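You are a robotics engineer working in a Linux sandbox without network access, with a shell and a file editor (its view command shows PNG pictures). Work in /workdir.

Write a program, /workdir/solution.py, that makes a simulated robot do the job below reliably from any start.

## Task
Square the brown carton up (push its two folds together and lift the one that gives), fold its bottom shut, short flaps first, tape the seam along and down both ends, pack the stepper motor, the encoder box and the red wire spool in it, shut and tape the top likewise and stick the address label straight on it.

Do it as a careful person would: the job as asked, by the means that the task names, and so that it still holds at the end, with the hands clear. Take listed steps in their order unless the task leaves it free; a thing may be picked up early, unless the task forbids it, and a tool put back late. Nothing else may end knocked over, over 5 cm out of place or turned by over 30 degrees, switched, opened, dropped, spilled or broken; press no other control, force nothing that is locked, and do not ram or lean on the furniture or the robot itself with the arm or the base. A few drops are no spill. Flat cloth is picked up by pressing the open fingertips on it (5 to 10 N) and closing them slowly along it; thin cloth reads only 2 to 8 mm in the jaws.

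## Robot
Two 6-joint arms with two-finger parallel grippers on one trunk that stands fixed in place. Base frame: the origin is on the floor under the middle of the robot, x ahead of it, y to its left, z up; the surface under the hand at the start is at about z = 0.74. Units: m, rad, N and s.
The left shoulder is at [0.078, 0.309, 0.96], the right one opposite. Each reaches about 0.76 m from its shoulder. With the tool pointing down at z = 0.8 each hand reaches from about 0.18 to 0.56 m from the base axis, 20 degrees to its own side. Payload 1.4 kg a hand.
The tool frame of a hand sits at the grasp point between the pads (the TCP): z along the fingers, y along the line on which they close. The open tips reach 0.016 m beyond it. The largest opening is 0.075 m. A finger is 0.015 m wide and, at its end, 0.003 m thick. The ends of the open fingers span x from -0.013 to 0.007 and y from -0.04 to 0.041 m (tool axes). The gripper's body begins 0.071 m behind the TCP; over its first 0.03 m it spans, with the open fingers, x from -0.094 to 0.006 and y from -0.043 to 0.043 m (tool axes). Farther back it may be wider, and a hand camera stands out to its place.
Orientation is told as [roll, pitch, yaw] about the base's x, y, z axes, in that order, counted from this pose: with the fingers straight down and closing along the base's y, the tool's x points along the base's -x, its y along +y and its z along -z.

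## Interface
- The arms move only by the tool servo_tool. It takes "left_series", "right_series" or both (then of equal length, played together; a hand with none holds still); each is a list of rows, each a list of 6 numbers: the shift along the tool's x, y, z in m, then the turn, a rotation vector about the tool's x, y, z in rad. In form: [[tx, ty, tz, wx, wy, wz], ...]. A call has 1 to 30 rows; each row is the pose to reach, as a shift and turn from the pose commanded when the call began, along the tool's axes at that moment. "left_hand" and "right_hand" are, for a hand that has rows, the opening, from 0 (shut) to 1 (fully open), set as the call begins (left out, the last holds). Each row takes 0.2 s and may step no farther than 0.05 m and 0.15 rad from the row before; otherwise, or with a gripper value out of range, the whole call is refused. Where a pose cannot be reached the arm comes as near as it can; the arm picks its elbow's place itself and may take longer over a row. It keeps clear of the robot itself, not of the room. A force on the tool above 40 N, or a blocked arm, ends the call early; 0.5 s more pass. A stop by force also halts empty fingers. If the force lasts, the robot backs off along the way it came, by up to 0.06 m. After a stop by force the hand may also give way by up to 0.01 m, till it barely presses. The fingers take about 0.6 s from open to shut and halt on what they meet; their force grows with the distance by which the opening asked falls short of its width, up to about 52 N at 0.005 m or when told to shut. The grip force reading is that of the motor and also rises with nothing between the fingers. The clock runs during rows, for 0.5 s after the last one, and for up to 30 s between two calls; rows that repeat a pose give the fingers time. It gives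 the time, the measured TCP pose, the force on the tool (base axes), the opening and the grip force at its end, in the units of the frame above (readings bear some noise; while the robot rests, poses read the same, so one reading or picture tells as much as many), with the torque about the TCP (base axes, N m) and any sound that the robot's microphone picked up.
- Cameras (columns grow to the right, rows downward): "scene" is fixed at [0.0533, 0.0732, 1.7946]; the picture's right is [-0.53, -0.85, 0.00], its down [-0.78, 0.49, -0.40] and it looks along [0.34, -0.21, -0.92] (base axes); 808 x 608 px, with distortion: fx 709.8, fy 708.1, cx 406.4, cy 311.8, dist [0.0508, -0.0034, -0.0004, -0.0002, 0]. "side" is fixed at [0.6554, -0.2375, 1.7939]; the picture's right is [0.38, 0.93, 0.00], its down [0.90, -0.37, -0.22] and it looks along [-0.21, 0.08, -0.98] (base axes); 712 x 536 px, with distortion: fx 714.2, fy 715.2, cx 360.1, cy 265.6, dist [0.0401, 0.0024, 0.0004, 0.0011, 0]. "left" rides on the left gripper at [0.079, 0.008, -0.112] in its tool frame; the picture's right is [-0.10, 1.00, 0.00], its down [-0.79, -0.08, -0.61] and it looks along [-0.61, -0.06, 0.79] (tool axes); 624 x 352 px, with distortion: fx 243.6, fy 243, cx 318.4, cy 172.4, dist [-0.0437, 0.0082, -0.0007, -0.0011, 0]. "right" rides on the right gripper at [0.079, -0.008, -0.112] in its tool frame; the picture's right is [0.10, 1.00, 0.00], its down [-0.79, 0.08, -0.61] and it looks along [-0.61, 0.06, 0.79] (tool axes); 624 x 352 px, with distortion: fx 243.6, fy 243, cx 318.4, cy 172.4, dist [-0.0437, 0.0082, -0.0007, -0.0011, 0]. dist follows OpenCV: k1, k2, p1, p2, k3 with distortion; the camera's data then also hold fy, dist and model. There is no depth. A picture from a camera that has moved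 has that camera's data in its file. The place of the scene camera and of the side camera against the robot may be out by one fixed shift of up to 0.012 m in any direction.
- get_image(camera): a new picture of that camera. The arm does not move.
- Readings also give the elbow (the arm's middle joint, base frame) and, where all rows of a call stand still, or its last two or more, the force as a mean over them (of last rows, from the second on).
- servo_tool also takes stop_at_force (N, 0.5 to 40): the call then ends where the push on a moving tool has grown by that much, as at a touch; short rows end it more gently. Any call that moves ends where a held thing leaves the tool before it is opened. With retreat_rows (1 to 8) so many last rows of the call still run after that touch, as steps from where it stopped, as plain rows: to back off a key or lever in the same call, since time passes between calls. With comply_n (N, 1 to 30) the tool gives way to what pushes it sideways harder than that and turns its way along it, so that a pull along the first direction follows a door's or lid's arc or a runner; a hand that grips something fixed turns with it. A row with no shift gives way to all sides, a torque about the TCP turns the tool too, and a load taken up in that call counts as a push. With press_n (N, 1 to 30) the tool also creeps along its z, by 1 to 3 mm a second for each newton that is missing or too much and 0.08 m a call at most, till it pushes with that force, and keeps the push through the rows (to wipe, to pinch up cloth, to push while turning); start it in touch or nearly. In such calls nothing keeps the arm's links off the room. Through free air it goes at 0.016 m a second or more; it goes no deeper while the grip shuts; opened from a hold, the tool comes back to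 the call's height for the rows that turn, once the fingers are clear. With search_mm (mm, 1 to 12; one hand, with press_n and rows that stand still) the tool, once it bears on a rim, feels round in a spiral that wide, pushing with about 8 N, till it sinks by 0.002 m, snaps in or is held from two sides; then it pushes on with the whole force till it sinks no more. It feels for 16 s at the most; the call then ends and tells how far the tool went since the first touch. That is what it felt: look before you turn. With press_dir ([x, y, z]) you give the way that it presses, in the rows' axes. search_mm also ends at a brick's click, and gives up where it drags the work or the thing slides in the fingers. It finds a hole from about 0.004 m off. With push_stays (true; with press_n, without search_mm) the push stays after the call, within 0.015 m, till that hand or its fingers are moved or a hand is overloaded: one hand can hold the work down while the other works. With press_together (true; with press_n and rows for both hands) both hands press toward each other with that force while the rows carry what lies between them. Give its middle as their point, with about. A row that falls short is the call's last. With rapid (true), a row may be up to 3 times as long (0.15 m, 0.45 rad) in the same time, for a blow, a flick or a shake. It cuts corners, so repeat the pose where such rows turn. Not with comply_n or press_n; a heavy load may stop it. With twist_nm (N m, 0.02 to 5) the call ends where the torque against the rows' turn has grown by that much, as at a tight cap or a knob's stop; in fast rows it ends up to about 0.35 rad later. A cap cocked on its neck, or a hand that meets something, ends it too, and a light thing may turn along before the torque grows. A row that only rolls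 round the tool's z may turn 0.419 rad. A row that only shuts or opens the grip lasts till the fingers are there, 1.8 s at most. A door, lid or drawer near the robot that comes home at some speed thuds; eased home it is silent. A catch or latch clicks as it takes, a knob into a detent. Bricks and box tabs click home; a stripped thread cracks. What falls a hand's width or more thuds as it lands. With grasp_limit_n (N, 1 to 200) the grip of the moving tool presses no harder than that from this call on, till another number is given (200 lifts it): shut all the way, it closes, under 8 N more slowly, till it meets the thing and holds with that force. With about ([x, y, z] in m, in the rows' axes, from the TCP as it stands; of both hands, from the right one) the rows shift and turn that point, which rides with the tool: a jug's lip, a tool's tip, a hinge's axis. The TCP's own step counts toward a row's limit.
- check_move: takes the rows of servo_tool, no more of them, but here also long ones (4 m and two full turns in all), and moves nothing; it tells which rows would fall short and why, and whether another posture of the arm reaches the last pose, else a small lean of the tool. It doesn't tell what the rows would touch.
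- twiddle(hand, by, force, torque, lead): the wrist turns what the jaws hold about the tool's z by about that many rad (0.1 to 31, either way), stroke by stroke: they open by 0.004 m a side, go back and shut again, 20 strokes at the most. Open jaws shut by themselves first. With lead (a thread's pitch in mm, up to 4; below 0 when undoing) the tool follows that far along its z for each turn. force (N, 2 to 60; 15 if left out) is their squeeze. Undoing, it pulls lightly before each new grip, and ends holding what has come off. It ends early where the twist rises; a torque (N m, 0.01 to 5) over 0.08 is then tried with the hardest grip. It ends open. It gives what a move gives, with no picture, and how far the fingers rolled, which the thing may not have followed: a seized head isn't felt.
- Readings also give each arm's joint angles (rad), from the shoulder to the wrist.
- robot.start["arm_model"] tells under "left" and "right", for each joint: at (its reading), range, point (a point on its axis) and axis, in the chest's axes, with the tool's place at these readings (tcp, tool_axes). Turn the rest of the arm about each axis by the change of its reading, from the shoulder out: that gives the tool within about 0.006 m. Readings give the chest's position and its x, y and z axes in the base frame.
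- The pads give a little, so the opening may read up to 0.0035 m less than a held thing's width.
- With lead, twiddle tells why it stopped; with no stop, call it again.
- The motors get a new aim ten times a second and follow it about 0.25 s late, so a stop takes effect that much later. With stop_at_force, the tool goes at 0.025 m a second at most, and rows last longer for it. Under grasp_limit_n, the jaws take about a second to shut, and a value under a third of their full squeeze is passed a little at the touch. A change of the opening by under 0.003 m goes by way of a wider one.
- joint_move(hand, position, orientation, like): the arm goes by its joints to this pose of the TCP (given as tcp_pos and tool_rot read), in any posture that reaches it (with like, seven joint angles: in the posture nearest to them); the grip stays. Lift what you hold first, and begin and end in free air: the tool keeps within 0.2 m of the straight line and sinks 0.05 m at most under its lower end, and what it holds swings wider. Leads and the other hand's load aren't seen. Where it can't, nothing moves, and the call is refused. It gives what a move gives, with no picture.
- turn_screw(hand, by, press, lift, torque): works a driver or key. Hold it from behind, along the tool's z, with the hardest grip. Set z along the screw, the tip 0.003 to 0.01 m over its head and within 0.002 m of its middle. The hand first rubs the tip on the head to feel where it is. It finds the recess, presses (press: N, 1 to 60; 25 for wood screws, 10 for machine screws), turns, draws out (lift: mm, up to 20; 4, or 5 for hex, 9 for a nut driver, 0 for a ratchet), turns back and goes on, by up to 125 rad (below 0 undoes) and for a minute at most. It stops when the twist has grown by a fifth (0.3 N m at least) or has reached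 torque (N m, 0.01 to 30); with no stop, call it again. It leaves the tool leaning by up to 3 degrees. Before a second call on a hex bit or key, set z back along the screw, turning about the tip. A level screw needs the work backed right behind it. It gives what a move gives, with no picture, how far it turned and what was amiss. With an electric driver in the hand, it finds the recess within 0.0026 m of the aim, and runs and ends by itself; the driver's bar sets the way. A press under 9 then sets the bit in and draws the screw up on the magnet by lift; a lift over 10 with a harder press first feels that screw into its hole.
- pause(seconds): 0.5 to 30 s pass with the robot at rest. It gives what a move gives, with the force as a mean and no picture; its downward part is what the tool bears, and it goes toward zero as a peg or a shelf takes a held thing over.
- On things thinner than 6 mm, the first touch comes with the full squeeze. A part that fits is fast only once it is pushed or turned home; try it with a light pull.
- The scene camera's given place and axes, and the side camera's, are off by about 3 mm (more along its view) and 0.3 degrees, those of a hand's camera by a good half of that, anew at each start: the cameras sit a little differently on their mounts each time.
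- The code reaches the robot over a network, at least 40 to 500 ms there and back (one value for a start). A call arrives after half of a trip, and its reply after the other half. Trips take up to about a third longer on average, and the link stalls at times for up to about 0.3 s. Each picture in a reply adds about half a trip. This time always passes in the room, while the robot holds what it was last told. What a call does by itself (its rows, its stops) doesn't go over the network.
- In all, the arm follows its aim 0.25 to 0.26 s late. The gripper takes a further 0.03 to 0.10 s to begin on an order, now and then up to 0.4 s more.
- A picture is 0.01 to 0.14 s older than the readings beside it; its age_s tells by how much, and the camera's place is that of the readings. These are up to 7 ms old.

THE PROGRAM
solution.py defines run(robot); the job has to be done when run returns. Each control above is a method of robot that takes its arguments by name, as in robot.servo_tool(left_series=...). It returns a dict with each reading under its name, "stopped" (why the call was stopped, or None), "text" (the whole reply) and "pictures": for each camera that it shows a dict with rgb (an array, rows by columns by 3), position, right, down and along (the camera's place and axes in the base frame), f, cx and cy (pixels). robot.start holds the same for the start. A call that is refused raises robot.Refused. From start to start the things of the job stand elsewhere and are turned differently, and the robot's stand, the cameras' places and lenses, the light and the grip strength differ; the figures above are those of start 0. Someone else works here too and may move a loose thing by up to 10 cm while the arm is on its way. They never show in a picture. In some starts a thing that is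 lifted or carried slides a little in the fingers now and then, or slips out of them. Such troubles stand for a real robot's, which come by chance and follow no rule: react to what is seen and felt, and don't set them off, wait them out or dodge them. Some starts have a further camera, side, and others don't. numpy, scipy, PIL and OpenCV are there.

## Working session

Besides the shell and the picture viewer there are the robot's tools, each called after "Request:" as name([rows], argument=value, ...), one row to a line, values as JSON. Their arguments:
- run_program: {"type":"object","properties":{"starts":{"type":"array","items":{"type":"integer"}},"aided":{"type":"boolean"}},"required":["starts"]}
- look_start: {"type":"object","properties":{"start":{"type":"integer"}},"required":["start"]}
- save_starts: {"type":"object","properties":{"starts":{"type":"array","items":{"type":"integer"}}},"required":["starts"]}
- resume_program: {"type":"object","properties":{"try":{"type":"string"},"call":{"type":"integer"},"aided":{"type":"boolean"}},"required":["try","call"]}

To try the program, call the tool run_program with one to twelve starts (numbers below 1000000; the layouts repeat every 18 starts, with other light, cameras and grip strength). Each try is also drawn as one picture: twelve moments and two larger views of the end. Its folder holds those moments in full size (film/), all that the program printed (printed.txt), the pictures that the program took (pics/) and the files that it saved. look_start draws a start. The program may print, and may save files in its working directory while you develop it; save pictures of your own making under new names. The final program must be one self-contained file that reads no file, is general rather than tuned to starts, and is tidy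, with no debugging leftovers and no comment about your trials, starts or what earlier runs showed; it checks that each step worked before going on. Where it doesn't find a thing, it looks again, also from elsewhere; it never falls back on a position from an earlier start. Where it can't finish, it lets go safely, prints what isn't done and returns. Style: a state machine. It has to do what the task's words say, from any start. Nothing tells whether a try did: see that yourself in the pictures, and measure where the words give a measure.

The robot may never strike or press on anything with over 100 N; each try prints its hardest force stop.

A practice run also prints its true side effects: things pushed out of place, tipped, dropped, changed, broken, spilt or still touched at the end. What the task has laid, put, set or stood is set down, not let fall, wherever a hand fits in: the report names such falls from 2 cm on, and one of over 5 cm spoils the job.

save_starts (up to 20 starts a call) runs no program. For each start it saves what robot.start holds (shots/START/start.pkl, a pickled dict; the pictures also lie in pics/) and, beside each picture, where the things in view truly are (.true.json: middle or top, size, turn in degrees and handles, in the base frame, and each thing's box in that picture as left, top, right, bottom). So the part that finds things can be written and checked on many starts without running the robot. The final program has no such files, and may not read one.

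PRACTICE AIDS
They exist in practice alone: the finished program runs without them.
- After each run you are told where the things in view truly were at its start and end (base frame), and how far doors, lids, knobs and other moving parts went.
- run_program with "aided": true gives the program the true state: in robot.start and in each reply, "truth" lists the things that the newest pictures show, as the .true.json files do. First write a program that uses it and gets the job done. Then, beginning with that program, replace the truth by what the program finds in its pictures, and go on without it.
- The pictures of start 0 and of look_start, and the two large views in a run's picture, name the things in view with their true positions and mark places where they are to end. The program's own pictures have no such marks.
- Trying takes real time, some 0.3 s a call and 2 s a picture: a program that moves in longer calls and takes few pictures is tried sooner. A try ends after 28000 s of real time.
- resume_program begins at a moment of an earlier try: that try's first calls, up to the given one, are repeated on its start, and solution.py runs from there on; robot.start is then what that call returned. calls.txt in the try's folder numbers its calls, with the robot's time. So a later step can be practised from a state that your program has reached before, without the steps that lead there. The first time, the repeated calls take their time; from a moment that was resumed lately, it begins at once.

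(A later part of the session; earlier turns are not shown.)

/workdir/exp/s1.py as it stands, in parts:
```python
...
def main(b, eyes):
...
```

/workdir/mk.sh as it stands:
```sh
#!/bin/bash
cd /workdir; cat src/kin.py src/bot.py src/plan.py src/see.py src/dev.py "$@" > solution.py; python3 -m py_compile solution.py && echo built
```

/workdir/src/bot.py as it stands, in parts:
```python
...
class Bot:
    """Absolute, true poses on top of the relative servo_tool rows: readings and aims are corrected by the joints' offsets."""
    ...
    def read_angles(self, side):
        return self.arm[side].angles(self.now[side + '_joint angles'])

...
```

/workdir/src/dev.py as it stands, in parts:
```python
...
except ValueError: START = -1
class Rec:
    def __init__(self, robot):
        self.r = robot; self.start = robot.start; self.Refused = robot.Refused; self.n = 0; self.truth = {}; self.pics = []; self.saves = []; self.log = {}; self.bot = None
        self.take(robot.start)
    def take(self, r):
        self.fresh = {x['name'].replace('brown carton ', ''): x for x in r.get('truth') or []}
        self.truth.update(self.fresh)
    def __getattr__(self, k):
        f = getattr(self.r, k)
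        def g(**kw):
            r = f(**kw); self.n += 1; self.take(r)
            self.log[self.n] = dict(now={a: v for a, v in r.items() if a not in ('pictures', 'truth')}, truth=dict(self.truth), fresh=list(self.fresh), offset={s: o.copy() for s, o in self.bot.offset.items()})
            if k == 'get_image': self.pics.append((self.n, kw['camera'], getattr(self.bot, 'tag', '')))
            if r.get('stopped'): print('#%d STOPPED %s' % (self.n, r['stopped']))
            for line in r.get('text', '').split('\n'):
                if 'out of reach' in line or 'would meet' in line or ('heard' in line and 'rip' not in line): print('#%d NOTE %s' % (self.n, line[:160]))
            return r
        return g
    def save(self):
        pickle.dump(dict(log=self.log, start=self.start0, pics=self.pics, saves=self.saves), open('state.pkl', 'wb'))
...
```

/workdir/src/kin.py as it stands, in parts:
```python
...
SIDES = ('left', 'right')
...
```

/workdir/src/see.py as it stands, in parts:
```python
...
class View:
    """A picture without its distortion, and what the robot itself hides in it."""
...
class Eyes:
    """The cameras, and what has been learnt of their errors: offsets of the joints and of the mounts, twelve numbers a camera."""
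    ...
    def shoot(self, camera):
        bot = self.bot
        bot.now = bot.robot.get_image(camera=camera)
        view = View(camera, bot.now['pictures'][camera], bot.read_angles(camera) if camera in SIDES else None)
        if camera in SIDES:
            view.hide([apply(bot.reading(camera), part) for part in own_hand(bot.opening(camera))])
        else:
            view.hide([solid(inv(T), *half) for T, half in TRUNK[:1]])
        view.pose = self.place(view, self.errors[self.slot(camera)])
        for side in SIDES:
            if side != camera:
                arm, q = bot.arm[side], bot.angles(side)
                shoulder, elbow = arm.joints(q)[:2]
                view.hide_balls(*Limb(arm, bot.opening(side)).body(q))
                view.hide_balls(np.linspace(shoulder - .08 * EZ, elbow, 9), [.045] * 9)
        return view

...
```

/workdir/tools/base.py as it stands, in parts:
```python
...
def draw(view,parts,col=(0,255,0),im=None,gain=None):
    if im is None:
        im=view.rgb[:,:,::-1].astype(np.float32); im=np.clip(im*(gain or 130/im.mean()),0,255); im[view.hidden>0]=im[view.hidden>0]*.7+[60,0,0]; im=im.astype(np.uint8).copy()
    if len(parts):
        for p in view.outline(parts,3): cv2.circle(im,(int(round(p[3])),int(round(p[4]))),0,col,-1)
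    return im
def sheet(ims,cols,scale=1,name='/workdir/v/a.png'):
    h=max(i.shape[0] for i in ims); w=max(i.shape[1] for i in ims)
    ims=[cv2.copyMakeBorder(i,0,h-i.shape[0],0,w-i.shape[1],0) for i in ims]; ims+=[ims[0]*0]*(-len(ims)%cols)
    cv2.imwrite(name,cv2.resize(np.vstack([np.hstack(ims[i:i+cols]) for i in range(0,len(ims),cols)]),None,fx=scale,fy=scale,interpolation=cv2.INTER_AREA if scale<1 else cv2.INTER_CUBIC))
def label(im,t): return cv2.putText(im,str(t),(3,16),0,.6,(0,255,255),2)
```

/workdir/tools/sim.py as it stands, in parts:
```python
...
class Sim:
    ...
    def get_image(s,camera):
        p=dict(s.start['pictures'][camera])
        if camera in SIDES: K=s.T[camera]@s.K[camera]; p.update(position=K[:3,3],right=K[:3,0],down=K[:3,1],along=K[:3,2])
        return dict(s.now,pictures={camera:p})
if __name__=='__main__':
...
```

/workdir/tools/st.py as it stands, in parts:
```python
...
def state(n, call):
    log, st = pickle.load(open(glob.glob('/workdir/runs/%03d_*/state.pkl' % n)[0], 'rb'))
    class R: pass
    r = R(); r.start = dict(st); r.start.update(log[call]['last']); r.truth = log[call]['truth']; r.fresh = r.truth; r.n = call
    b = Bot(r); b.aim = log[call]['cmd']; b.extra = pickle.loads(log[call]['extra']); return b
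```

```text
truly, at the end (base frame, m): brown carton middle [0.315, -0.195, 0.742], turned 0.0 degrees; stepper motor middle [0.415, -0.026, 0.77], turned 58.0 degrees; brown carton inside top [0.315, -0.235, 0.823], turned 0.0 degrees; encoder box middle [0.273, 0.139, 0.762], turned -104.0 degrees; red wire spool middle [0.32, 0.009, 0.759], turned -23.0 degrees; address label middle [0.483, 0.118, 0.815], turned -77.0 degrees; brown carton left bottom flap middle [0.284, -0.277, 0.748], turned to 0.0 degrees (shut 90.0, open 0.0); brown carton front bottom flap middle [0.314, -0.282, 0.742], turned to 0.1 degrees (shut 90.0, open 0.0); brown carton left wall middle [0.285, -0.195, 0.748], turned to 2.0 degrees (shut 90.0, open 0.0); brown carton back bottom flap middle [0.474, -0.283, 0.751], turned to 0.0 degrees (shut 90.0, open 0.0); brown carton left top flap middle [0.286, -0.113, 0.748], turned to 0.0 degrees (shut 90.0, open 0.0); brown carton front top flap middle [0.316, -0.109, 0.742], turned to 0.0 degrees (shut 90.0, open 0.0); brown carton back wall middle [0.475, -0.197, 0.751], turned to 178.0 degrees (shut 90.0, open 0.0); brown carton right bottom flap middle [0.504, -0.279, 0.745], turned to 0.0 degrees (shut 90.0, open 0.0); red tape gun middle [0.394, -0.561, 0.769], turned 10.0 degrees; brown carton back top flap middle [0.476, -0.11, 0.751], turned to 0.0 degrees (shut 90.0, open 0.0)
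truly, parts that move: brown carton left wall turns from 90 (shut) to 0 (open) degrees: 2 at the start, 2 to 2 on the way, 2 at the end; brown carton left top flap turns from 90 (shut) to 0 (open) degrees: 0 at the start, 0 to 0 on the way, 0 at the end; brown carton left bottom flap turns from 90 (shut) to 0 (open) degrees: 0 at the start, 0 to 0 on the way, 0 at the end; brown carton front top flap turns from 90 (shut) to 0 (open) degrees: 0 at the start, 0 to 0 on the way, 0 at the end; brown carton front bottom flap turns from 90 (shut) to 0 (open) degrees: 0.1 at the start, 0.1 to 0.1 on the way, 0.1 at the end; brown carton back wall turns from 90 (shut) to 0 (open) degrees: 178 at the start, 178 to 178 on the way, 178 at the end; brown carton back top flap turns from 90 (shut) to 0 (open) degrees: 0 at the start, 0 to 0 on the way, 0 at the end; brown carton back bottom flap turns from 90 (shut) to 0 (open) degrees: 0 at the start, 0 to 0 on the way, 0 at the end
r (29 19 140) [-26. -24. 119.  73. -16.  86.] 0.87 slope 14
Traceback (most recent call last):
  File "solution.py", line 684, in run
    try: main(b, eyes)
         ~~~~^^^^^^^^^
  File "solution.py", line 700, in main
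    for t in ((.36, -.3), (.56, -.25), (.42, -.55)): look('right', V(*t, TABLE), (.42, .47))
                                                     ~~~~^^^^^^^^^^^^^^^^^^^^^^^^^^^^^^^^^^^
  File "solution.py", line 697, in look
    travel(side, q[i]); return eyes.shoot(side)
                               ~~~~~~~~~~^^^^^^
  File "solution.py", line 548, in shoot
    view = View(camera, bot.now['pictures'][camera], bot.read_angles(camera) if camera in SIDES else None)
                                                     ~~~~~~~~~~~~~~~^^^^^^^^
  File "solution.py", line 209, in read_angles
    return self.arm[side].angles(self.now[side + '_joint angles'])
                                 ~~~~~~~~^^^^^^^^^^^^^^^^^^^^^^^^
KeyError: 'right_joint angles'

During handling of the above exception, another exception occurred:

Traceback (most recent call last):
  File "solution.py", line 685, in run
    finally: rec.save(); print('real %.0f s, sim %.0f' % (time.time() - t0, b.now['t']))
                                                                            ~~~~~^^^^^
KeyError: 't'

start 12: the program crashed; ended at 5 s after 2 calls; force stops 0; side effects: none; picture: runs/029_start12/film.png
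truly, at the start (base frame, m): brown carton middle [0.402, -0.271, 0.742], turned -92.0 degrees; stepper motor middle [0.625, -0.117, 0.77], turned -54.0 degrees; brown carton inside top [0.363, -0.27, 0.823], turned -92.0 degrees; encoder box middle [0.34, 0.026, 0.762], turned -14.0 degrees; red wire spool middle [0.429, -0.054, 0.759], turned 79.0 degrees; address label middle [0.569, 0.0, 0.815], turned -69.0 degrees; brown carton left bottom flap middle [0.321, -0.238, 0.748], turned to 0.0 degrees (shut 90.0, open 0.0); brown carton front bottom flap middle [0.316, -0.268, 0.742], turned to 0.0 degrees (shut 90.0, open 0.0); brown carton left wall middle [0.403, -0.241, 0.748], turned to 2.0 degrees (shut 90.0, open 0.0); brown carton back bottom flap middle [0.311, -0.428, 0.751], turned to 0.0 degrees (shut 90.0, open 0.0); brown carton back wall middle [0.397, -0.431, 0.751], turned to 178.0 degrees (shut 90.0, open 0.0); brown carton left top flap middle [0.486, -0.243, 0.748], turned to 0.0 degrees (shut 90.0, open 0.0); brown carton front top flap middle [0.489, -0.274, 0.742], turned to 0.0 degrees (shut 90.0, open 0.0); brown carton back top flap middle [0.483, -0.433, 0.751], turned to 0.0 degrees (shut 90.0, open 0.0)
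truly, at the end (base frame, m): brown carton middle [0.402, -0.271, 0.742], turned -92.0 degrees; stepper motor middle [0.625, -0.117, 0.77], turned -54.0 degrees; brown carton inside top [0.363, -0.27, 0.823], turned -92.0 degrees; encoder box middle [0.34, 0.026, 0.762], turned -14.0 degrees; red wire spool middle [0.429, -0.054, 0.759], turned 79.0 degrees; address label middle [0.569, 0.0, 0.815], turned -69.0 degrees; brown carton left bottom flap middle [0.321, -0.238, 0.748], turned to 0.0 degrees (shut 90.0, open 0.0); brown carton front bottom flap middle [0.316, -0.268, 0.742], turned to 0.0 degrees (shut 90.0, open 0.0); brown carton left wall middle [0.403, -0.241, 0.748], turned to 2.0 degrees (shut 90.0, open 0.0); brown carton back bottom flap middle [0.311, -0.428, 0.751], turned to 0.0 degrees (shut 90.0, open 0.0); brown carton back wall middle [0.397, -0.431, 0.751], turned to 178.0 degrees (shut 90.0, open 0.0); brown carton left top flap middle [0.486, -0.243, 0.748], turned to 0.0 degrees (shut 90.0, open 0.0); brown carton front top flap middle [0.489, -0.274, 0.742], turned to 0.0 degrees (shut 90.0, open 0.0); brown carton back top flap middle [0.483, -0.433, 0.751], turned to 0.0 degrees (shut 90.0, open 0.0)
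truly, parts that move: brown carton left bottom flap turns from 90 (shut) to 0 (open) degrees: 0 at the start, 0 to 0 on the way, 0 at the end; brown carton front bottom flap turns from 90 (shut) to 0 (open) degrees: 0 at the start, 0 to 0 on the way, 0 at the end; brown carton left wall turns from 90 (shut) to 0 (open) degrees: 2 at the start, 2 to 2 on the way, 2 at the end; brown carton back bottom flap turns from 90 (shut) to 0 (open) degrees: 0 at the start, 0 to 0 on the way, 0 at the end; brown carton back wall turns from 90 (shut) to 0 (open) degrees: 178 at the start, 178 to 178 on the way, 178 at the end; brown carton left top flap turns from 90 (shut) to 0 (open) degrees: 0 at the start, 0 to 0 on the way, 0 at the end; brown carton front top flap turns from 90 (shut) to 0 (open) degrees: 0 at the start, 0 to 0 on the way, 0 at the end; brown carton back top flap turns from 90 (shut) to 0 (open) degrees: 0 at the start, 0 to 0 on the way, 0 at the end
r (-29 19 -140) [ 26. -22. 118.  73.  16. -86.] 0.89 slope 11
Traceback (most recent call last):
  File "solution.py", line 684, in run
    try: main(b, eyes)
         ~~~~^^^^^^^^^
  File "solution.py", line 700, in main
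    for t in ((.36, -.3), (.56, -.25), (.42, -.55)): look('right', V(*t, TABLE), (.42, .47))
                                                     ~~~~^^^^^^^^^^^^^^^^^^^^^^^^^^^^^^^^^^^
  File "solution.py", line 697, in look
    travel(side, q[i]); return eyes.shoot(side)
                               ~~~~~~~~~~^^^^^^
  File "solution.py", line 548, in shoot
    view = View(camera, bot.now['pictures'][camera], bot.read_angles(camera) if camera in SIDES else None)
                                                     ~~~~~~~~~~~~~~~^^^^^^^^
  File "solution.py", line 209, in read_angles
    return self.arm[side].angles(self.now[side + '_joint angles'])
                                 ~~~~~~~~^^^^^^^^^^^^^^^^^^^^^^^^
KeyError: 'right_joint angles'

During handling of the above exception, another exception occurred:

Traceback (most recent call last):
  File "solution.py", line 685, in run
    finally: rec.save(); print('real %.0f s, sim %.0f' % (time.time() - t0, b.now['t']))
                                                                            ~~~~~^^^^^
KeyError: 't'

start 15: the program crashed; ended at 5 s after 2 calls; force stops 0; side effects: none; picture: runs/029_start15/film.png
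truly, at the start (base frame, m): brown carton middle [0.423, -0.207, 0.742], turned -78.0 degrees; stepper motor middle [0.668, -0.087, 0.77], turned 89.0 degrees; brown carton inside top [0.384, -0.215, 0.823], turned -78.0 degrees; encoder box middle [0.528, -0.014, 0.762], turned -158.0 degrees; red wire spool middle [0.417, 0.067, 0.759], turned -119.0 degrees; address label middle [0.631, 0.049, 0.815], turned -76.0 degrees; brown carton left bottom flap middle [0.336, -0.194, 0.748], turned to 0.0 degrees (shut 90.0, open 0.0); brown carton front bottom flap middle [0.339, -0.224, 0.742], turned to 0.0 degrees (shut 90.0, open 0.0); brown carton left wall middle [0.417, -0.177, 0.748], turned to 2.0 degrees (shut 90.0, open 0.0); brown carton back bottom flap middle [0.371, -0.381, 0.751], turned to 0.0 degrees (shut 90.0, open 0.0); brown carton left top flap middle [0.498, -0.16, 0.748], turned to 0.0 degrees (shut 90.0, open 0.0); brown carton back wall middle [0.456, -0.363, 0.751], turned to 178.0 degrees (shut 90.0, open 0.0); brown carton front top flap middle [0.508, -0.189, 0.742], turned to 0.0 degrees (shut 90.0, open 0.0); brown carton right bottom flap middle [0.381, -0.409, 0.745], turned to -0.0 degrees (shut 90.0, open 0.0); brown carton right wall middle [0.462, -0.393, 0.745], turned to 2.0 degrees (shut 90.0, open 0.0); brown carton back top flap middle [0.54, -0.345, 0.751], turned to 0.0 degrees (shut 90.0, open 0.0)
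truly, at the end (base frame, m): brown carton middle [0.423, -0.207, 0.742], turned -78.0 degrees; stepper motor middle [0.668, -0.087, 0.77], turned 89.0 degrees; brown carton inside top [0.384, -0.215, 0.823], turned -78.0 degrees; encoder box middle [0.528, -0.014, 0.762], turned -158.0 degrees; red wire spool middle [0.417, 0.067, 0.759], turned -119.0 degrees; address label middle [0.631, 0.049, 0.815], turned -76.0 degrees; brown carton front bottom flap middle [0.339, -0.224, 0.742], turned to 0.0 degrees (shut 90.0, open 0.0); brown carton left bottom flap middle [0.336, -0.194, 0.748], turned to 0.0 degrees (shut 90.0, open 0.0); brown carton back bottom flap middle [0.371, -0.381, 0.751], turned to 0.0 degrees (shut 90.0, open 0.0); brown carton right bottom flap middle [0.381, -0.409, 0.745], turned to -0.0 degrees (shut 90.0, open 0.0); brown carton left wall middle [0.417, -0.177, 0.748], turned to 2.0 degrees (shut 90.0, open 0.0); brown carton back wall middle [0.456, -0.363, 0.751], turned to 178.0 degrees (shut 90.0, open 0.0); brown carton right wall middle [0.462, -0.393, 0.745], turned to 2.0 degrees (shut 90.0, open 0.0); brown carton left top flap middle [0.498, -0.16, 0.748], turned to 0.0 degrees (shut 90.0, open 0.0); brown carton front top flap middle [0.508, -0.189, 0.742], turned to 0.0 degrees (shut 90.0, open 0.0); brown carton back top flap middle [0.54, -0.345, 0.751], turned to 0.0 degrees (shut 90.0, open 0.0)
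truly, parts that move: brown carton left bottom flap turns from 90 (shut) to 0 (open) degrees: 0 at the start, 0 to 0 on the way, 0 at the end; brown carton front bottom flap turns from 90 (shut) to 0 (open) degrees: 0 at the start, 0 to 0 on the way, 0 at the end; brown carton left wall turns from 90 (shut) to 0 (open) degrees: 2 at the start, 2 to 2 on the way, 2 at the end; brown carton back bottom flap turns from 90 (shut) to 0 (open) degrees: 0 at the start, 0 to 0 on the way, 0 at the end; brown carton left top flap turns from 90 (shut) to 0 (open) degrees: 0 at the start, 0 to 0 on the way, 0 at the end; brown carton back wall turns from 90 (shut) to 0 (open) degrees: 178 at the start, 178 to 178 on the way, 178 at the end; brown carton front top flap turns from 90 (shut) to 0 (open) degrees: 0 at the start, 0 to 0 on the way, 0 at the end; brown carton right bottom flap turns from 90 (shut) to 0 (open) degrees: -0 at the start, -0 to -0 on the way, -0 at the end
r (-29 19 -140) [ 25. -22. 117.  73.  16. -86.] 0.89 slope 11
Traceback (most recent call last):
  File "solution.py", line 684, in run
    try: main(b, eyes)
         ~~~~^^^^^^^^^
  File "solution.py", line 700, in main
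    for t in ((.36, -.3), (.56, -.25), (.42, -.55)): look('right', V(*t, TABLE), (.42, .47))
                                                     ~~~~^^^^^^^^^^^^^^^^^^^^^^^^^^^^^^^^^^^
  File "solution.py", line 697, in look
    travel(side, q[i]); return eyes.shoot(side)
                               ~~~~~~~~~~^^^^^^
  File "solution.py", line 548, in shoot
    view = View(camera, bot.now['pictures'][camera], bot.read_angles(camera) if camera in SIDES else None)
                                                     ~~~~~~~~~~~~~~~^^^^^^^^
  File "solution.py", line 209, in read_angles
    return self.arm[side].angles(self.now[side + '_joint angles'])
                                 ~~~~~~~~^^^^^^^^^^^^^^^^^^^^^^^^
KeyError: 'right_joint angles'

During handling of the above exception, another exception occurred:

Traceback (most recent call last):
  File "solution.py", line 685, in run
    finally: rec.save(); print('real %.0f s, sim %.0f' % (time.time() - t0, b.now['t']))
                                                                            ~~~~~^^^^^
KeyError: 't'

start 16: the program crashed; ended at 5 s after 2 calls; force stops 0; side effects: none; picture: runs/029_start16/film.png
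truly, at the start (base frame, m): brown carton middle [0.563, -0.174, 0.742], turned -110.0 degrees; stepper motor middle [0.453, 0.028, 0.77], turned 120.0 degrees; brown carton inside top [0.526, -0.161, 0.823], turned -110.0 degrees; encoder box middle [0.33, -0.117, 0.762], turned -124.0 degrees; red wire spool middle [0.346, 0.133, 0.759], turned 93.0 degrees; address label middle [0.58, 0.056, 0.815], turned -61.0 degrees; brown carton back bottom flap middle [0.428, -0.295, 0.751], turned to 0.0 degrees (shut 90.0, open 0.0); brown carton front bottom flap middle [0.482, -0.145, 0.742], turned to 0.0 degrees (shut 90.0, open 0.0); brown carton left bottom flap middle [0.496, -0.118, 0.748], turned to 0.0 degrees (shut 90.0, open 0.0); brown carton back wall middle [0.509, -0.324, 0.751], turned to 178.0 degrees (shut 90.0, open 0.0); brown carton left wall middle [0.574, -0.146, 0.748], turned to 2.0 degrees (shut 90.0, open 0.0); brown carton back top flap middle [0.591, -0.354, 0.751], turned to 0.0 degrees (shut 90.0, open 0.0); brown carton front top flap middle [0.645, -0.203, 0.742], turned to 0.0 degrees (shut 90.0, open 0.0); brown carton left top flap middle [0.651, -0.174, 0.748], turned to 0.0 degrees (shut 90.0, open 0.0); red tape gun middle [0.494, -0.561, 0.769], turned 10.0 degrees
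truly, at the end (base frame, m): brown carton middle [0.563, -0.174, 0.742], turned -110.0 degrees; stepper motor middle [0.453, 0.028, 0.77], turned 120.0 degrees; brown carton inside top [0.526, -0.161, 0.823], turned -110.0 degrees; encoder box middle [0.33, -0.117, 0.762], turned -124.0 degrees; red wire spool middle [0.346, 0.133, 0.759], turned 93.0 degrees; address label middle [0.58, 0.056, 0.815], turned -61.0 degrees; brown carton back bottom flap middle [0.428, -0.295, 0.751], turned to 0.0 degrees (shut 90.0, open 0.0); brown carton back wall middle [0.509, -0.324, 0.751], turned to 178.0 degrees (shut 90.0, open 0.0); brown carton front bottom flap middle [0.482, -0.145, 0.742], turned to 0.0 degrees (shut 90.0, open 0.0); brown carton left bottom flap middle [0.496, -0.118, 0.748], turned to 0.0 degrees (shut 90.0, open 0.0); brown carton back top flap middle [0.591, -0.354, 0.751], turned to 0.0 degrees (shut 90.0, open 0.0); brown carton left wall middle [0.574, -0.146, 0.748], turned to 2.0 degrees (shut 90.0, open 0.0); red tape gun middle [0.494, -0.561, 0.769], turned 10.0 degrees
truly, parts that move: brown carton back bottom flap turns from 90 (shut) to 0 (open) degrees: 0 at the start, 0 to 0 on the way, 0 at the end; brown carton front bottom flap turns from 90 (shut) to 0 (open) degrees: 0 at the start, 0 to 0 on the way, 0 at the end; brown carton left bottom flap turns from 90 (shut) to 0 (open) degrees: 0 at the start, 0 to 0 on the way, 0 at the end; brown carton back wall turns from 90 (shut) to 0 (open) degrees: 178 at the start, 178 to 178 on the way, 178 at the end; brown carton left wall turns from 90 (shut) to 0 (open) degrees: 2 at the start, 2 to 2 on the way, 2 at the end; brown carton back top flap turns from 90 (shut) to 0 (open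) degrees: 0 at the start, 0 to 0 on the way, 0 at the end; brown carton front top flap turns from 90 (shut) to 0 (open) degrees: 0 at the start, 0 to 0 on the way, 0 at the end; brown carton left top flap turns from 90 (shut) to 0 (open) degrees: 0 at the start, 0 to 0 on the way, 0 at the end
r (-29 19 -140) [ 26. -22. 117.  73.  16. -86.] 0.89 slope 11
Traceback (most recent call last):
  File "solution.py", line 684, in run
    try: main(b, eyes)
         ~~~~^^^^^^^^^
  File "solution.py", line 700, in main
    for t in ((.36, -.3), (.56, -.25), (.42, -.55)): look('right', V(*t, TABLE), (.42, .47))
                                                     ~~~~^^^^^^^^^^^^^^^^^^^^^^^^^^^^^^^^^^^
  File "solution.py", line 697, in look
    travel(side, q[i]); return eyes.shoot(side)
                               ~~~~~~~~~~^^^^^^
  File "solution.py", line 548, in shoot
    view = View(camera, bot.now['pictures'][camera], bot.read_angles(camera) if camera in SIDES else None)
                                                     ~~~~~~~~~~~~~~~^^^^^^^^
  File "solution.py", line 209, in read_angles
    return self.arm[side].angles(self.now[side + '_joint angles'])
                                 ~~~~~~~~^^^^^^^^^^^^^^^^^^^^^^^^
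KeyError: 'right_joint angles'

During handling of the above exception, another exception occurred:

Traceback (most recent call last):
  File "solution.py", line 685, in run
    finally: rec.save(); print('real %.0f s, sim %.0f' % (time.time() - t0, b.now['t']))
                                                                            ~~~~~^^^^^
KeyError: 't'
```

```bash
cd /workdir
python3 - <<'E'
s=open('src/see.py').read()
s=s.replace("""        bot.now = bot.robot.get_image(camera=camera)
        view = View(camera, bot.now['pictures'][camera], bot.read_angles(camera) if camera in SIDES else None)""","""        picture = bot.robot.get_image(camera=camera)['pictures'][camera]
        view = View(camera, picture, bot.read_angles(camera) if camera in SIDES else None)""")
open('src/see.py','w').write(s)
s=open('tools/sim.py').read()
s=s.replace("return dict(s.now,pictures={camera:p})","return dict(text='',stopped=None,pictures={camera:p})")
open('tools/sim.py','w').write(s)
s=open('src/dev.py').read()
s=s.replace("class Rec:","""say = print
if START >= 0:
    LOG = open('log.txt', 'w', buffering=1)
    def print(*a, **k): say(*a, file=LOG, **k)
class Rec:""")
s=s.replace("self.log[self.n] = dict(now={a: v for a, v in r.items() if a not in ('pictures', 'truth')},","self.log[self.n] = dict(now={a: v for a, v in (self.bot.now if k == 'get_image' else r).items() if a not in ('pictures', 'truth')},")
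open('src/dev.py','w').write(s)
s=open('exp/s1.py').read()
s=s.replace("    try: main(b, eyes)\n","    try: main(b, eyes)\n    except Exception: print(traceback.format_exc()); say('FAILED')\n")
open('exp/s1.py','w').write(s)
E
./mk.sh exp/s1.py; python3 tools/sim.py 9 | tail -2
```

```text
built
l (-29 29 39) [-63.  47.  56.  50. -16.  11.] 1.00 slope 43
real 3 s, sim 44
```

Request:
run_program(starts=[9,6,7,11,16], aided=true)

```text
start 9: the program ran to its end; ended at 47 s after 26 calls; force stops 0; side effects: none; picture: runs/030_start9/film.png
truly, at the start (base frame, m): brown carton middle [0.445, -0.132, 0.742], turned -93.0 degrees; stepper motor middle [0.292, 0.22, 0.77], turned 103.0 degrees; brown carton inside top [0.405, -0.13, 0.823], turned -93.0 degrees; encoder box middle [0.417, 0.087, 0.762], turned -56.0 degrees; red wire spool middle [0.305, 0.139, 0.759], turned -20.0 degrees; address label middle [0.563, 0.111, 0.815], turned -90.0 degrees; brown carton front bottom flap middle [0.358, -0.128, 0.742], turned to 0.0 degrees (shut 90.0, open 0.0); brown carton left bottom flap middle [0.364, -0.098, 0.748], turned to 0.0 degrees (shut 90.0, open 0.0); brown carton back bottom flap middle [0.351, -0.288, 0.751], turned to 0.0 degrees (shut 90.0, open 0.0); brown carton left wall middle [0.446, -0.102, 0.748], turned to 2.0 degrees (shut 90.0, open 0.0); brown carton right bottom flap middle [0.353, -0.318, 0.745], turned to -0.0 degrees (shut 90.0, open 0.0); brown carton back wall middle [0.437, -0.292, 0.751], turned to 178.0 degrees (shut 90.0, open 0.0); brown carton right wall middle [0.436, -0.322, 0.745], turned to 2.0 degrees (shut 90.0, open 0.0); brown carton left top flap middle [0.528, -0.106, 0.748], turned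 to 0.0 degrees (shut 90.0, open 0.0); brown carton front top flap middle [0.531, -0.136, 0.742], turned to 0.0 degrees (shut 90.0, open 0.0); brown carton back top flap middle [0.523, -0.296, 0.751], turned to 0.0 degrees (shut 90.0, open 0.0)
truly, at the end (base frame, m): stepper motor middle [0.292, 0.22, 0.77], turned 103.0 degrees; brown carton inside top [0.405, -0.13, 0.823], turned -93.0 degrees; encoder box middle [0.417, 0.087, 0.762], turned -56.0 degrees; red wire spool middle [0.305, 0.139, 0.759], turned -20.0 degrees; address label middle [0.563, 0.111, 0.815], turned -90.0 degrees; brown carton left bottom flap middle [0.364, -0.098, 0.748], turned to 0.0 degrees (shut 90.0, open 0.0); brown carton front bottom flap middle [0.358, -0.128, 0.742], turned to 0.0 degrees (shut 90.0, open 0.0); brown carton left wall middle [0.446, -0.102, 0.748], turned to 2.0 degrees (shut 90.0, open 0.0); brown carton back bottom flap middle [0.351, -0.288, 0.751], turned to 0.0 degrees (shut 90.0, open 0.0); brown carton left top flap middle [0.528, -0.106, 0.748], turned to 0.0 degrees (shut 90.0, open 0.0); brown carton back wall middle [0.437, -0.292, 0.751], turned to 178.0 degrees (shut 90.0, open 0.0); brown carton front top flap middle [0.531, -0.136, 0.742], turned to 0.0 degrees (shut 90.0, open 0.0); brown carton right bottom flap middle [0.353, -0.318, 0.745], turned to -0.0 degrees (shut 90.0, open 0.0); brown carton right wall middle [0.436, -0.322, 0.745], turned to 2.0 degrees (shut 90.0, open 0.0); brown carton back top flap middle [0.523, -0.296, 0.751], turned to 0.0 degrees (shut 90.0, open 0.0); red tape gun middle [0.444, -0.511, 0.769], turned 10.0 degrees
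truly, parts that move: brown carton front bottom flap turns from 90 (shut) to 0 (open) degrees: 0 at the start, 0 to 0 on the way, 0 at the end; brown carton left bottom flap turns from 90 (shut) to 0 (open) degrees: 0 at the start, 0 to 0 on the way, 0 at the end; brown carton back bottom flap turns from 90 (shut) to 0 (open) degrees: 0 at the start, 0 to 0 on the way, 0 at the end; brown carton left wall turns from 90 (shut) to 0 (open) degrees: 2 at the start, 2 to 2 on the way, 2 at the end; brown carton right bottom flap turns from 90 (shut) to 0 (open) degrees: -0 at the start, -0 to -0 on the way, -0 at the end; brown carton back wall turns from 90 (shut) to 0 (open) degrees: 178 at the start, 178 to 178 on the way, 178 at the end; brown carton right wall turns from 90 (shut) to 0 (open) degrees: 2 at the start, 2 to 2 on the way, 2 at the end; brown carton left top flap turns from 90 (shut) to 0 (open) degrees: 0 at the start, 0 to 0 on the way, 0 at the end

start 6: the program ran to its end; ended at 59 s after 26 calls; force stops 0; side effects: none; picture: runs/030_start6/film.png
truly, at the start (base frame, m): brown carton middle [0.468, -0.158, 0.742], turned -98.0 degrees; stepper motor middle [0.332, 0.115, 0.77], turned 41.0 degrees; brown carton inside top [0.429, -0.152, 0.823], turned -98.0 degrees; encoder box middle [0.535, 0.058, 0.762], turned -140.0 degrees; red wire spool middle [0.627, -0.021, 0.759], turned -4.0 degrees; address label middle [0.625, 0.092, 0.815], turned -88.0 degrees; brown carton front bottom flap middle [0.382, -0.146, 0.742], turned to 0.0 degrees (shut 90.0, open 0.0); brown carton left bottom flap middle [0.39, -0.117, 0.748], turned to 0.0 degrees (shut 90.0, open 0.0); brown carton back bottom flap middle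 [0.361, -0.304, 0.751], turned to 0.0 degrees (shut 90.0, open 0.0); brown carton right bottom flap middle [0.36, -0.335, 0.745], turned to -0.0 degrees (shut 90.0, open 0.0); brown carton left wall middle [0.472, -0.128, 0.748], turned to 2.0 degrees (shut 90.0, open 0.0); brown carton back wall middle [0.446, -0.316, 0.751], turned to 178.0 degrees (shut 90.0, open 0.0); brown carton right wall middle [0.442, -0.346, 0.745], turned to 2.0 degrees (shut 90.0, open 0.0); brown carton left top flap middle [0.554, -0.139, 0.748], turned to 0.0 degrees (shut 90.0, open 0.0); brown carton front top flap middle [0.554, -0.169, 0.742], turned to 0.0 degrees (shut 90.0, open 0.0); brown carton back top flap middle [0.532, -0.328, 0.751], turned to 0.0 degrees (shut 90.0, open 0.0)
truly, at the end (base frame, m): brown carton middle [0.468, -0.158, 0.742], turned -98.0 degrees; stepper motor middle [0.332, 0.115, 0.77], turned 41.0 degrees; brown carton inside top [0.429, -0.152, 0.823], turned -98.0 degrees; encoder box middle [0.535, 0.058, 0.762], turned -140.0 degrees; red wire spool middle [0.627, -0.021, 0.759], turned -4.0 degrees; address label middle [0.625, 0.092, 0.815], turned -88.0 degrees; brown carton front bottom flap middle [0.382, -0.146, 0.742], turned to 0.0 degrees (shut 90.0, open 0.0); brown carton left bottom flap middle [0.39, -0.117, 0.748], turned to 0.0 degrees (shut 90.0, open 0.0); brown carton back bottom flap middle [0.361, -0.304, 0.751], turned to 0.0 degrees (shut 90.0, open 0.0); brown carton right bottom flap middle [0.36, -0.335, 0.745], turned to -0.0 degrees (shut 90.0, open 0.0); brown carton left wall middle [0.472, -0.128, 0.748], turned to 2.0 degrees (shut 90.0, open 0.0); brown carton back wall middle [0.446, -0.316, 0.751], turned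 to 178.0 degrees (shut 90.0, open 0.0); brown carton right wall middle [0.442, -0.346, 0.745], turned to 2.0 degrees (shut 90.0, open 0.0); brown carton front top flap middle [0.554, -0.169, 0.742], turned to 0.0 degrees (shut 90.0, open 0.0); brown carton left top flap middle [0.554, -0.139, 0.748], turned to 0.0 degrees (shut 90.0, open 0.0); brown carton back top flap middle [0.532, -0.328, 0.751], turned to 0.0 degrees (shut 90.0, open 0.0)
truly, parts that move: brown carton front bottom flap turns from 90 (shut) to 0 (open) degrees: 0 at the start, 0 to 0 on the way, 0 at the end; brown carton left bottom flap turns from 90 (shut) to 0 (open) degrees: 0 at the start, 0 to 0 on the way, 0 at the end; brown carton back bottom flap turns from 90 (shut) to 0 (open) degrees: 0 at the start, 0 to 0 on the way, 0 at the end; brown carton right bottom flap turns from 90 (shut) to 0 (open) degrees: -0 at the start, -0 to -0 on the way, -0 at the end; brown carton left wall turns from 90 (shut) to 0 (open) degrees: 2 at the start, 2 to 2 on the way, 2 at the end; brown carton back wall turns from 90 (shut) to 0 (open) degrees: 178 at the start, 178 to 178 on the way, 178 at the end; brown carton right wall turns from 90 (shut) to 0 (open) degrees: 2 at the start, 2 to 2 on the way, 2 at the end; brown carton left top flap turns from 90 (shut) to 0 (open) degrees: 0 at the start, 0 to 0 on the way, 0 at the end

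start 7: the program ran to its end; ended at 57 s after 26 calls; force stops 0; side effects: none; picture: runs/030_start7/film.png
truly, at the start (base frame, m): brown carton middle [0.463, -0.17, 0.742], turned -53.0 degrees; stepper motor middle [0.362, 0.009, 0.77], turned -91.0 degrees; brown carton inside top [0.431, -0.194, 0.823], turned -53.0 degrees; encoder box middle [0.448, 0.041, 0.762], turned 127.0 degrees; red wire spool middle [0.569, 0.056, 0.759], turned -63.0 degrees; address label middle [0.615, -0.08, 0.815], turned -86.0 degrees; brown carton left bottom flap middle [0.379, -0.196, 0.748], turned to 0.0 degrees (shut 90.0, open 0.0); brown carton front bottom flap middle [0.394, -0.222, 0.742], turned to 0.0 degrees (shut 90.0, open 0.0); brown carton left wall middle [0.445, -0.146, 0.748], turned to 2.0 degrees (shut 90.0, open 0.0); brown carton left top flap middle [0.511, -0.097, 0.748], turned to 0.0 degrees (shut 90.0, open 0.0); brown carton back bottom flap middle [0.49, -0.35, 0.751], turned to 0.0 degrees (shut 90.0, open 0.0); brown carton front top flap middle [0.532, -0.118, 0.742], turned to 0.0 degrees (shut 90.0, open 0.0); brown carton back wall middle [0.559, -0.298, 0.751], turned to 178.0 degrees (shut 90.0, open 0.0); brown carton right bottom flap middle [0.511, -0.372, 0.745], turned to -0.0 degrees (shut 90.0, open 0.0); brown carton right wall middle [0.577, -0.322, 0.745], turned to 2.0 degrees (shut 90.0, open 0.0); brown carton back top flap middle [0.628, -0.246, 0.751], turned to 0.0 degrees (shut 90.0, open 0.0)
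truly, at the end (base frame, m): brown carton middle [0.463, -0.17, 0.742], turned -53.0 degrees; stepper motor middle [0.362, 0.009, 0.77], turned -91.0 degrees; brown carton inside top [0.431, -0.194, 0.823], turned -53.0 degrees; encoder box middle [0.448, 0.041, 0.762], turned 127.0 degrees; red wire spool middle [0.569, 0.056, 0.759], turned -63.0 degrees; address label middle [0.615, -0.08, 0.815], turned -86.0 degrees; brown carton left bottom flap middle [0.379, -0.196, 0.748], turned to 0.0 degrees (shut 90.0, open 0.0); brown carton front bottom flap middle [0.394, -0.222, 0.742], turned to 0.0 degrees (shut 90.0, open 0.0); brown carton left wall middle [0.445, -0.146, 0.748], turned to 2.0 degrees (shut 90.0, open 0.0); brown carton left top flap middle [0.511, -0.097, 0.748], turned to 0.0 degrees (shut 90.0, open 0.0); brown carton front top flap middle [0.532, -0.118, 0.742], turned to 0.0 degrees (shut 90.0, open 0.0); brown carton back bottom flap middle [0.49, -0.35, 0.751], turned to 0.0 degrees (shut 90.0, open 0.0); brown carton back wall middle [0.559, -0.298, 0.751], turned to 178.0 degrees (shut 90.0, open 0.0); brown carton right bottom flap middle [0.511, -0.372, 0.745], turned to -0.0 degrees (shut 90.0, open 0.0); brown carton right wall middle [0.577, -0.322, 0.745], turned to 2.0 degrees (shut 90.0, open 0.0); brown carton back top flap middle [0.628, -0.246, 0.751], turned to 0.0 degrees (shut 90.0, open 0.0)
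truly, parts that move: brown carton left bottom flap turns from 90 (shut) to 0 (open) degrees: 0 at the start, 0 to 0 on the way, 0 at the end; brown carton front bottom flap turns from 90 (shut) to 0 (open) degrees: 0 at the start, 0 to 0 on the way, 0 at the end; brown carton left wall turns from 90 (shut) to 0 (open) degrees: 2 at the start, 2 to 2 on the way, 2 at the end; brown carton left top flap turns from 90 (shut) to 0 (open) degrees: 0 at the start, 0 to 0 on the way, 0 at the end; brown carton back bottom flap turns from 90 (shut) to 0 (open) degrees: 0 at the start, 0 to 0 on the way, 0 at the end; brown carton front top flap turns from 90 (shut) to 0 (open) degrees: 0 at the start, 0 to 0 on the way, 0 at the end; brown carton back wall turns from 90 (shut) to 0 (open) degrees: 178 at the start, 178 to 178 on the way, 178 at the end; brown carton right bottom flap turns from 90 (shut) to 0 (open) degrees: -0 at the start, -0 to -0 on the way, -0 at the end

start 11: the program ran to its end; ended at 54 s after 27 calls; force stops 0; side effects: none; picture: runs/030_start11/film.png
truly, at the start (base frame, m): brown carton middle [0.315, -0.195, 0.742], turned 0.0 degrees; stepper motor middle [0.415, -0.026, 0.77], turned 58.0 degrees; brown carton inside top [0.315, -0.235, 0.823], turned 0.0 degrees; encoder box middle [0.273, 0.139, 0.762], turned -104.0 degrees; red wire spool middle [0.32, 0.009, 0.759], turned -23.0 degrees; address label middle [0.483, 0.118, 0.815], turned -77.0 degrees; brown carton left wall middle [0.285, -0.195, 0.748], turned to 2.0 degrees (shut 90.0, open 0.0); brown carton left top flap middle [0.286, -0.113, 0.748], turned to 0.0 degrees (shut 90.0, open 0.0); brown carton left bottom flap middle [0.284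, -0.277, 0.748], turned to 0.0 degrees (shut 90.0, open 0.0); brown carton front top flap middle [0.316, -0.109, 0.742], turned to 0.0 degrees (shut 90.0, open 0.0); brown carton front bottom flap middle [0.314, -0.282, 0.742], turned to 0.1 degrees (shut 90.0, open 0.0); brown carton back wall middle [0.475, -0.197, 0.751], turned to 178.0 degrees (shut 90.0, open 0.0); brown carton back top flap middle [0.476, -0.11, 0.751], turned to 0.0 degrees (shut 90.0, open 0.0); brown carton back bottom flap middle [0.474, -0.283, 0.751], turned to 0.0 degrees (shut 90.0, open 0.0); brown carton right top flap middle [0.506, -0.114, 0.745], turned to 0.3 degrees (shut 90.0, open 0.0); brown carton right bottom flap middle [0.504, -0.279, 0.745], turned to 0.0 degrees (shut 90.0, open 0.0)
truly, at the end (base frame, m): brown carton middle [0.315, -0.195, 0.742], turned 0.0 degrees; stepper motor middle [0.415, -0.026, 0.77], turned 58.0 degrees; brown carton inside top [0.315, -0.235, 0.823], turned 0.0 degrees; encoder box middle [0.273, 0.139, 0.762], turned -104.0 degrees; red wire spool middle [0.32, 0.009, 0.759], turned -23.0 degrees; address label middle [0.483, 0.118, 0.815], turned -77.0 degrees; brown carton left top flap middle [0.286, -0.113, 0.748], turned to 0.0 degrees (shut 90.0, open 0.0); brown carton left wall middle [0.285, -0.195, 0.748], turned to 2.0 degrees (shut 90.0, open 0.0); brown carton front top flap middle [0.316, -0.109, 0.742], turned to 0.0 degrees (shut 90.0, open 0.0); brown carton left bottom flap middle [0.284, -0.277, 0.748], turned to 0.0 degrees (shut 90.0, open 0.0); brown carton front bottom flap middle [0.314, -0.282, 0.742], turned to 0.1 degrees (shut 90.0, open 0.0); brown carton back wall middle [0.475, -0.197, 0.751], turned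 to 178.0 degrees (shut 90.0, open 0.0); brown carton back top flap middle [0.476, -0.11, 0.751], turned to 0.0 degrees (shut 90.0, open 0.0); brown carton back bottom flap middle [0.474, -0.283, 0.751], turned to 0.0 degrees (shut 90.0, open 0.0); brown carton right bottom flap middle [0.504, -0.279, 0.745], turned to 0.0 degrees (shut 90.0, open 0.0); red tape gun middle [0.394, -0.561, 0.769], turned 10.0 degrees
truly, parts that move: brown carton left wall turns from 90 (shut) to 0 (open) degrees: 2 at the start, 2 to 2 on the way, 2 at the end; brown carton left top flap turns from 90 (shut) to 0 (open) degrees: 0 at the start, 0 to 0 on the way, 0 at the end; brown carton left bottom flap turns from 90 (shut) to 0 (open) degrees: 0 at the start, 0 to 0 on the way, 0 at the end; brown carton front top flap turns from 90 (shut) to 0 (open) degrees: 0 at the start, 0 to 0 on the way, 0 at the end; brown carton front bottom flap turns from 90 (shut) to 0 (open) degrees: 0.1 at the start, 0.1 to 0.1 on the way, 0.1 at the end; brown carton back wall turns from 90 (shut) to 0 (open) degrees: 178 at the start, 178 to 178 on the way, 178 at the end; brown carton back top flap turns from 90 (shut) to 0 (open) degrees: 0 at the start, 0 to 0 on the way, 0 at the end; brown carton back bottom flap turns from 90 (shut) to 0 (open) degrees: 0 at the start, 0 to 0 on the way, 0 at the end

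start 16: the program ran to its end; ended at 58 s after 26 calls; force stops 0; side effects: none; picture: runs/030_start16/film.png
truly, at the start (base frame, m): brown carton middle [0.563, -0.174, 0.742], turned -110.0 degrees; stepper motor middle [0.453, 0.028, 0.77], turned 120.0 degrees; brown carton inside top [0.526, -0.161, 0.823], turned -110.0 degrees; encoder box middle [0.33, -0.117, 0.762], turned -124.0 degrees; red wire spool middle [0.346, 0.133, 0.759], turned 93.0 degrees; address label middle [0.58, 0.056, 0.815], turned -61.0 degrees; brown carton back bottom flap middle [0.428, -0.295, 0.751], turned to 0.0 degrees (shut 90.0, open 0.0); brown carton front bottom flap middle [0.482, -0.145, 0.742], turned to 0.0 degrees (shut 90.0, open 0.0); brown carton left bottom flap middle [0.496, -0.118, 0.748], turned to 0.0 degrees (shut 90.0, open 0.0); brown carton back wall middle [0.509, -0.324, 0.751], turned to 178.0 degrees (shut 90.0, open 0.0); brown carton left wall middle [0.574, -0.146, 0.748], turned to 2.0 degrees (shut 90.0, open 0.0); brown carton back top flap middle [0.591, -0.354, 0.751], turned to 0.0 degrees (shut 90.0, open 0.0); brown carton front top flap middle [0.645, -0.203, 0.742], turned to 0.0 degrees (shut 90.0, open 0.0); brown carton left top flap middle [0.651, -0.174, 0.748], turned to 0.0 degrees (shut 90.0, open 0.0); red tape gun middle [0.494, -0.561, 0.769], turned 10.0 degrees
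truly, at the end (base frame, m): brown carton middle [0.563, -0.174, 0.742], turned -110.0 degrees; stepper motor middle [0.453, 0.028, 0.77], turned 120.0 degrees; brown carton inside top [0.526, -0.161, 0.823], turned -110.0 degrees; encoder box middle [0.33, -0.117, 0.762], turned -124.0 degrees; red wire spool middle [0.346, 0.133, 0.759], turned 93.0 degrees; address label middle [0.58, 0.056, 0.815], turned -61.0 degrees; brown carton front bottom flap middle [0.482, -0.145, 0.742], turned to 0.0 degrees (shut 90.0, open 0.0); brown carton left bottom flap middle [0.496, -0.118, 0.748], turned to 0.0 degrees (shut 90.0, open 0.0); brown carton back bottom flap middle [0.428, -0.295, 0.751], turned to 0.0 degrees (shut 90.0, open 0.0); brown carton right bottom flap middle [0.422, -0.325, 0.745], turned to -0.0 degrees (shut 90.0, open 0.0); brown carton left wall middle [0.574, -0.146, 0.748], turned to 2.0 degrees (shut 90.0, open 0.0); brown carton back wall middle [0.509, -0.324, 0.751], turned to 178.0 degrees (shut 90.0, open 0.0); brown carton right wall middle [0.499, -0.353, 0.745], turned to 2.0 degrees (shut 90.0, open 0.0); brown carton front top flap middle [0.645, -0.203, 0.742], turned to 0.0 degrees (shut 90.0, open 0.0); brown carton left top flap middle [0.651, -0.174, 0.748], turned to 0.0 degrees (shut 90.0, open 0.0); brown carton back top flap middle [0.591, -0.354, 0.751], turned to 0.0 degrees (shut 90.0, open 0.0)
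truly, parts that move: brown carton back bottom flap turns from 90 (shut) to 0 (open) degrees: 0 at the start, 0 to 0 on the way, 0 at the end; brown carton front bottom flap turns from 90 (shut) to 0 (open) degrees: 0 at the start, 0 to 0 on the way, 0 at the end; brown carton left bottom flap turns from 90 (shut) to 0 (open) degrees: 0 at the start, 0 to 0 on the way, 0 at the end; brown carton back wall turns from 90 (shut) to 0 (open) degrees: 178 at the start, 178 to 178 on the way, 178 at the end; brown carton left wall turns from 90 (shut) to 0 (open) degrees: 2 at the start, 2 to 2 on the way, 2 at the end; brown carton back top flap turns from 90 (shut) to 0 (open) degrees: 0 at the start, 0 to 0 on the way, 0 at the end; brown carton front top flap turns from 90 (shut) to 0 (open) degrees: 0 at the start, 0 to 0 on the way, 0 at the end; brown carton left top flap turns from 90 (shut) to 0 (open) degrees: 0 at the start, 0 to 0 on the way, 0 at the end
```

```bash
cd /workdir; cat >> tools/base.py <<'E'
exec(open('/workdir/src/dev.py').read())
class Replay:
    """Rebuilds the views of a try: r=Replay(30,9); r.views(tag)"""
    Refused=KeyError
    def __init__(s,n,start=None):
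        s.dir=glob.glob('/workdir/runs/%03d_start%s'%(n,'*' if start is None else start))[0]; s.d=pickle.load(open(s.dir+'/state.pkl','rb'))
        s.no=int(s.dir.split('start')[-1]); s.files=sorted(f for f in glob.glob(s.dir+'/pics/*.png') if '/000_' not in f)
        s.start=dict(s.d['start']); s.start['pictures']=s.d.get('pictures') or {f.split('_')[-1][:-4]:s.load(f) for f in glob.glob(s.dir+'/pics/000_*.png')}
        s.bot=Bot(s); s.eyes=Eyes(s.bot); s.truth=s.d['log'][max(s.d['log'])]['truth']
    def load(s,f):
        c=json.load(open(f[:-4]+'.json')); c['rgb']=cv2.imread(f)[:,:,::-1].copy(); return c
    def get_image(s,camera): return dict(pictures={camera:s.load(s.file)})
    def view(s,k):
        n,cam,tag=s.d['pics'][k]; s.file=s.files[k]; assert cam in s.file.split('/')[-1]
        s.bot.now=s.d['log'][n]['now']; v=s.eyes.shoot(cam); v.n=n; v.tag=tag; v.truth=s.d['log'][n]['truth']; return v
    def views(s,*tags): return [s.view(k) for k,p in enumerate(s.d['pics']) if not tags or p[2] in tags]
E
cat runs/030_start9/log.txt | tail -1; ls runs/030_start9/pics | head -12; python3 - <<'E'
exec(open('/workdir/tools/base.py').read())
ims=[]
for s in (9,7):
    r=Replay(30,s); ims+=[label(draw(v,[]),v.camera) for v in r.views('survey','cal')]+[cv2.resize(draw(r.views('fixed')[0],[]),(468,352))]
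sheet(ims,4,.7)
E
```

```text
real 70 s, sim 46
000_left.json
000_left.png
000_right.json
000_right.png
000_scene.json
000_scene.png
000_side.json
000_side.png
002_right.json
002_right.png
005_right.json
005_right.png
```

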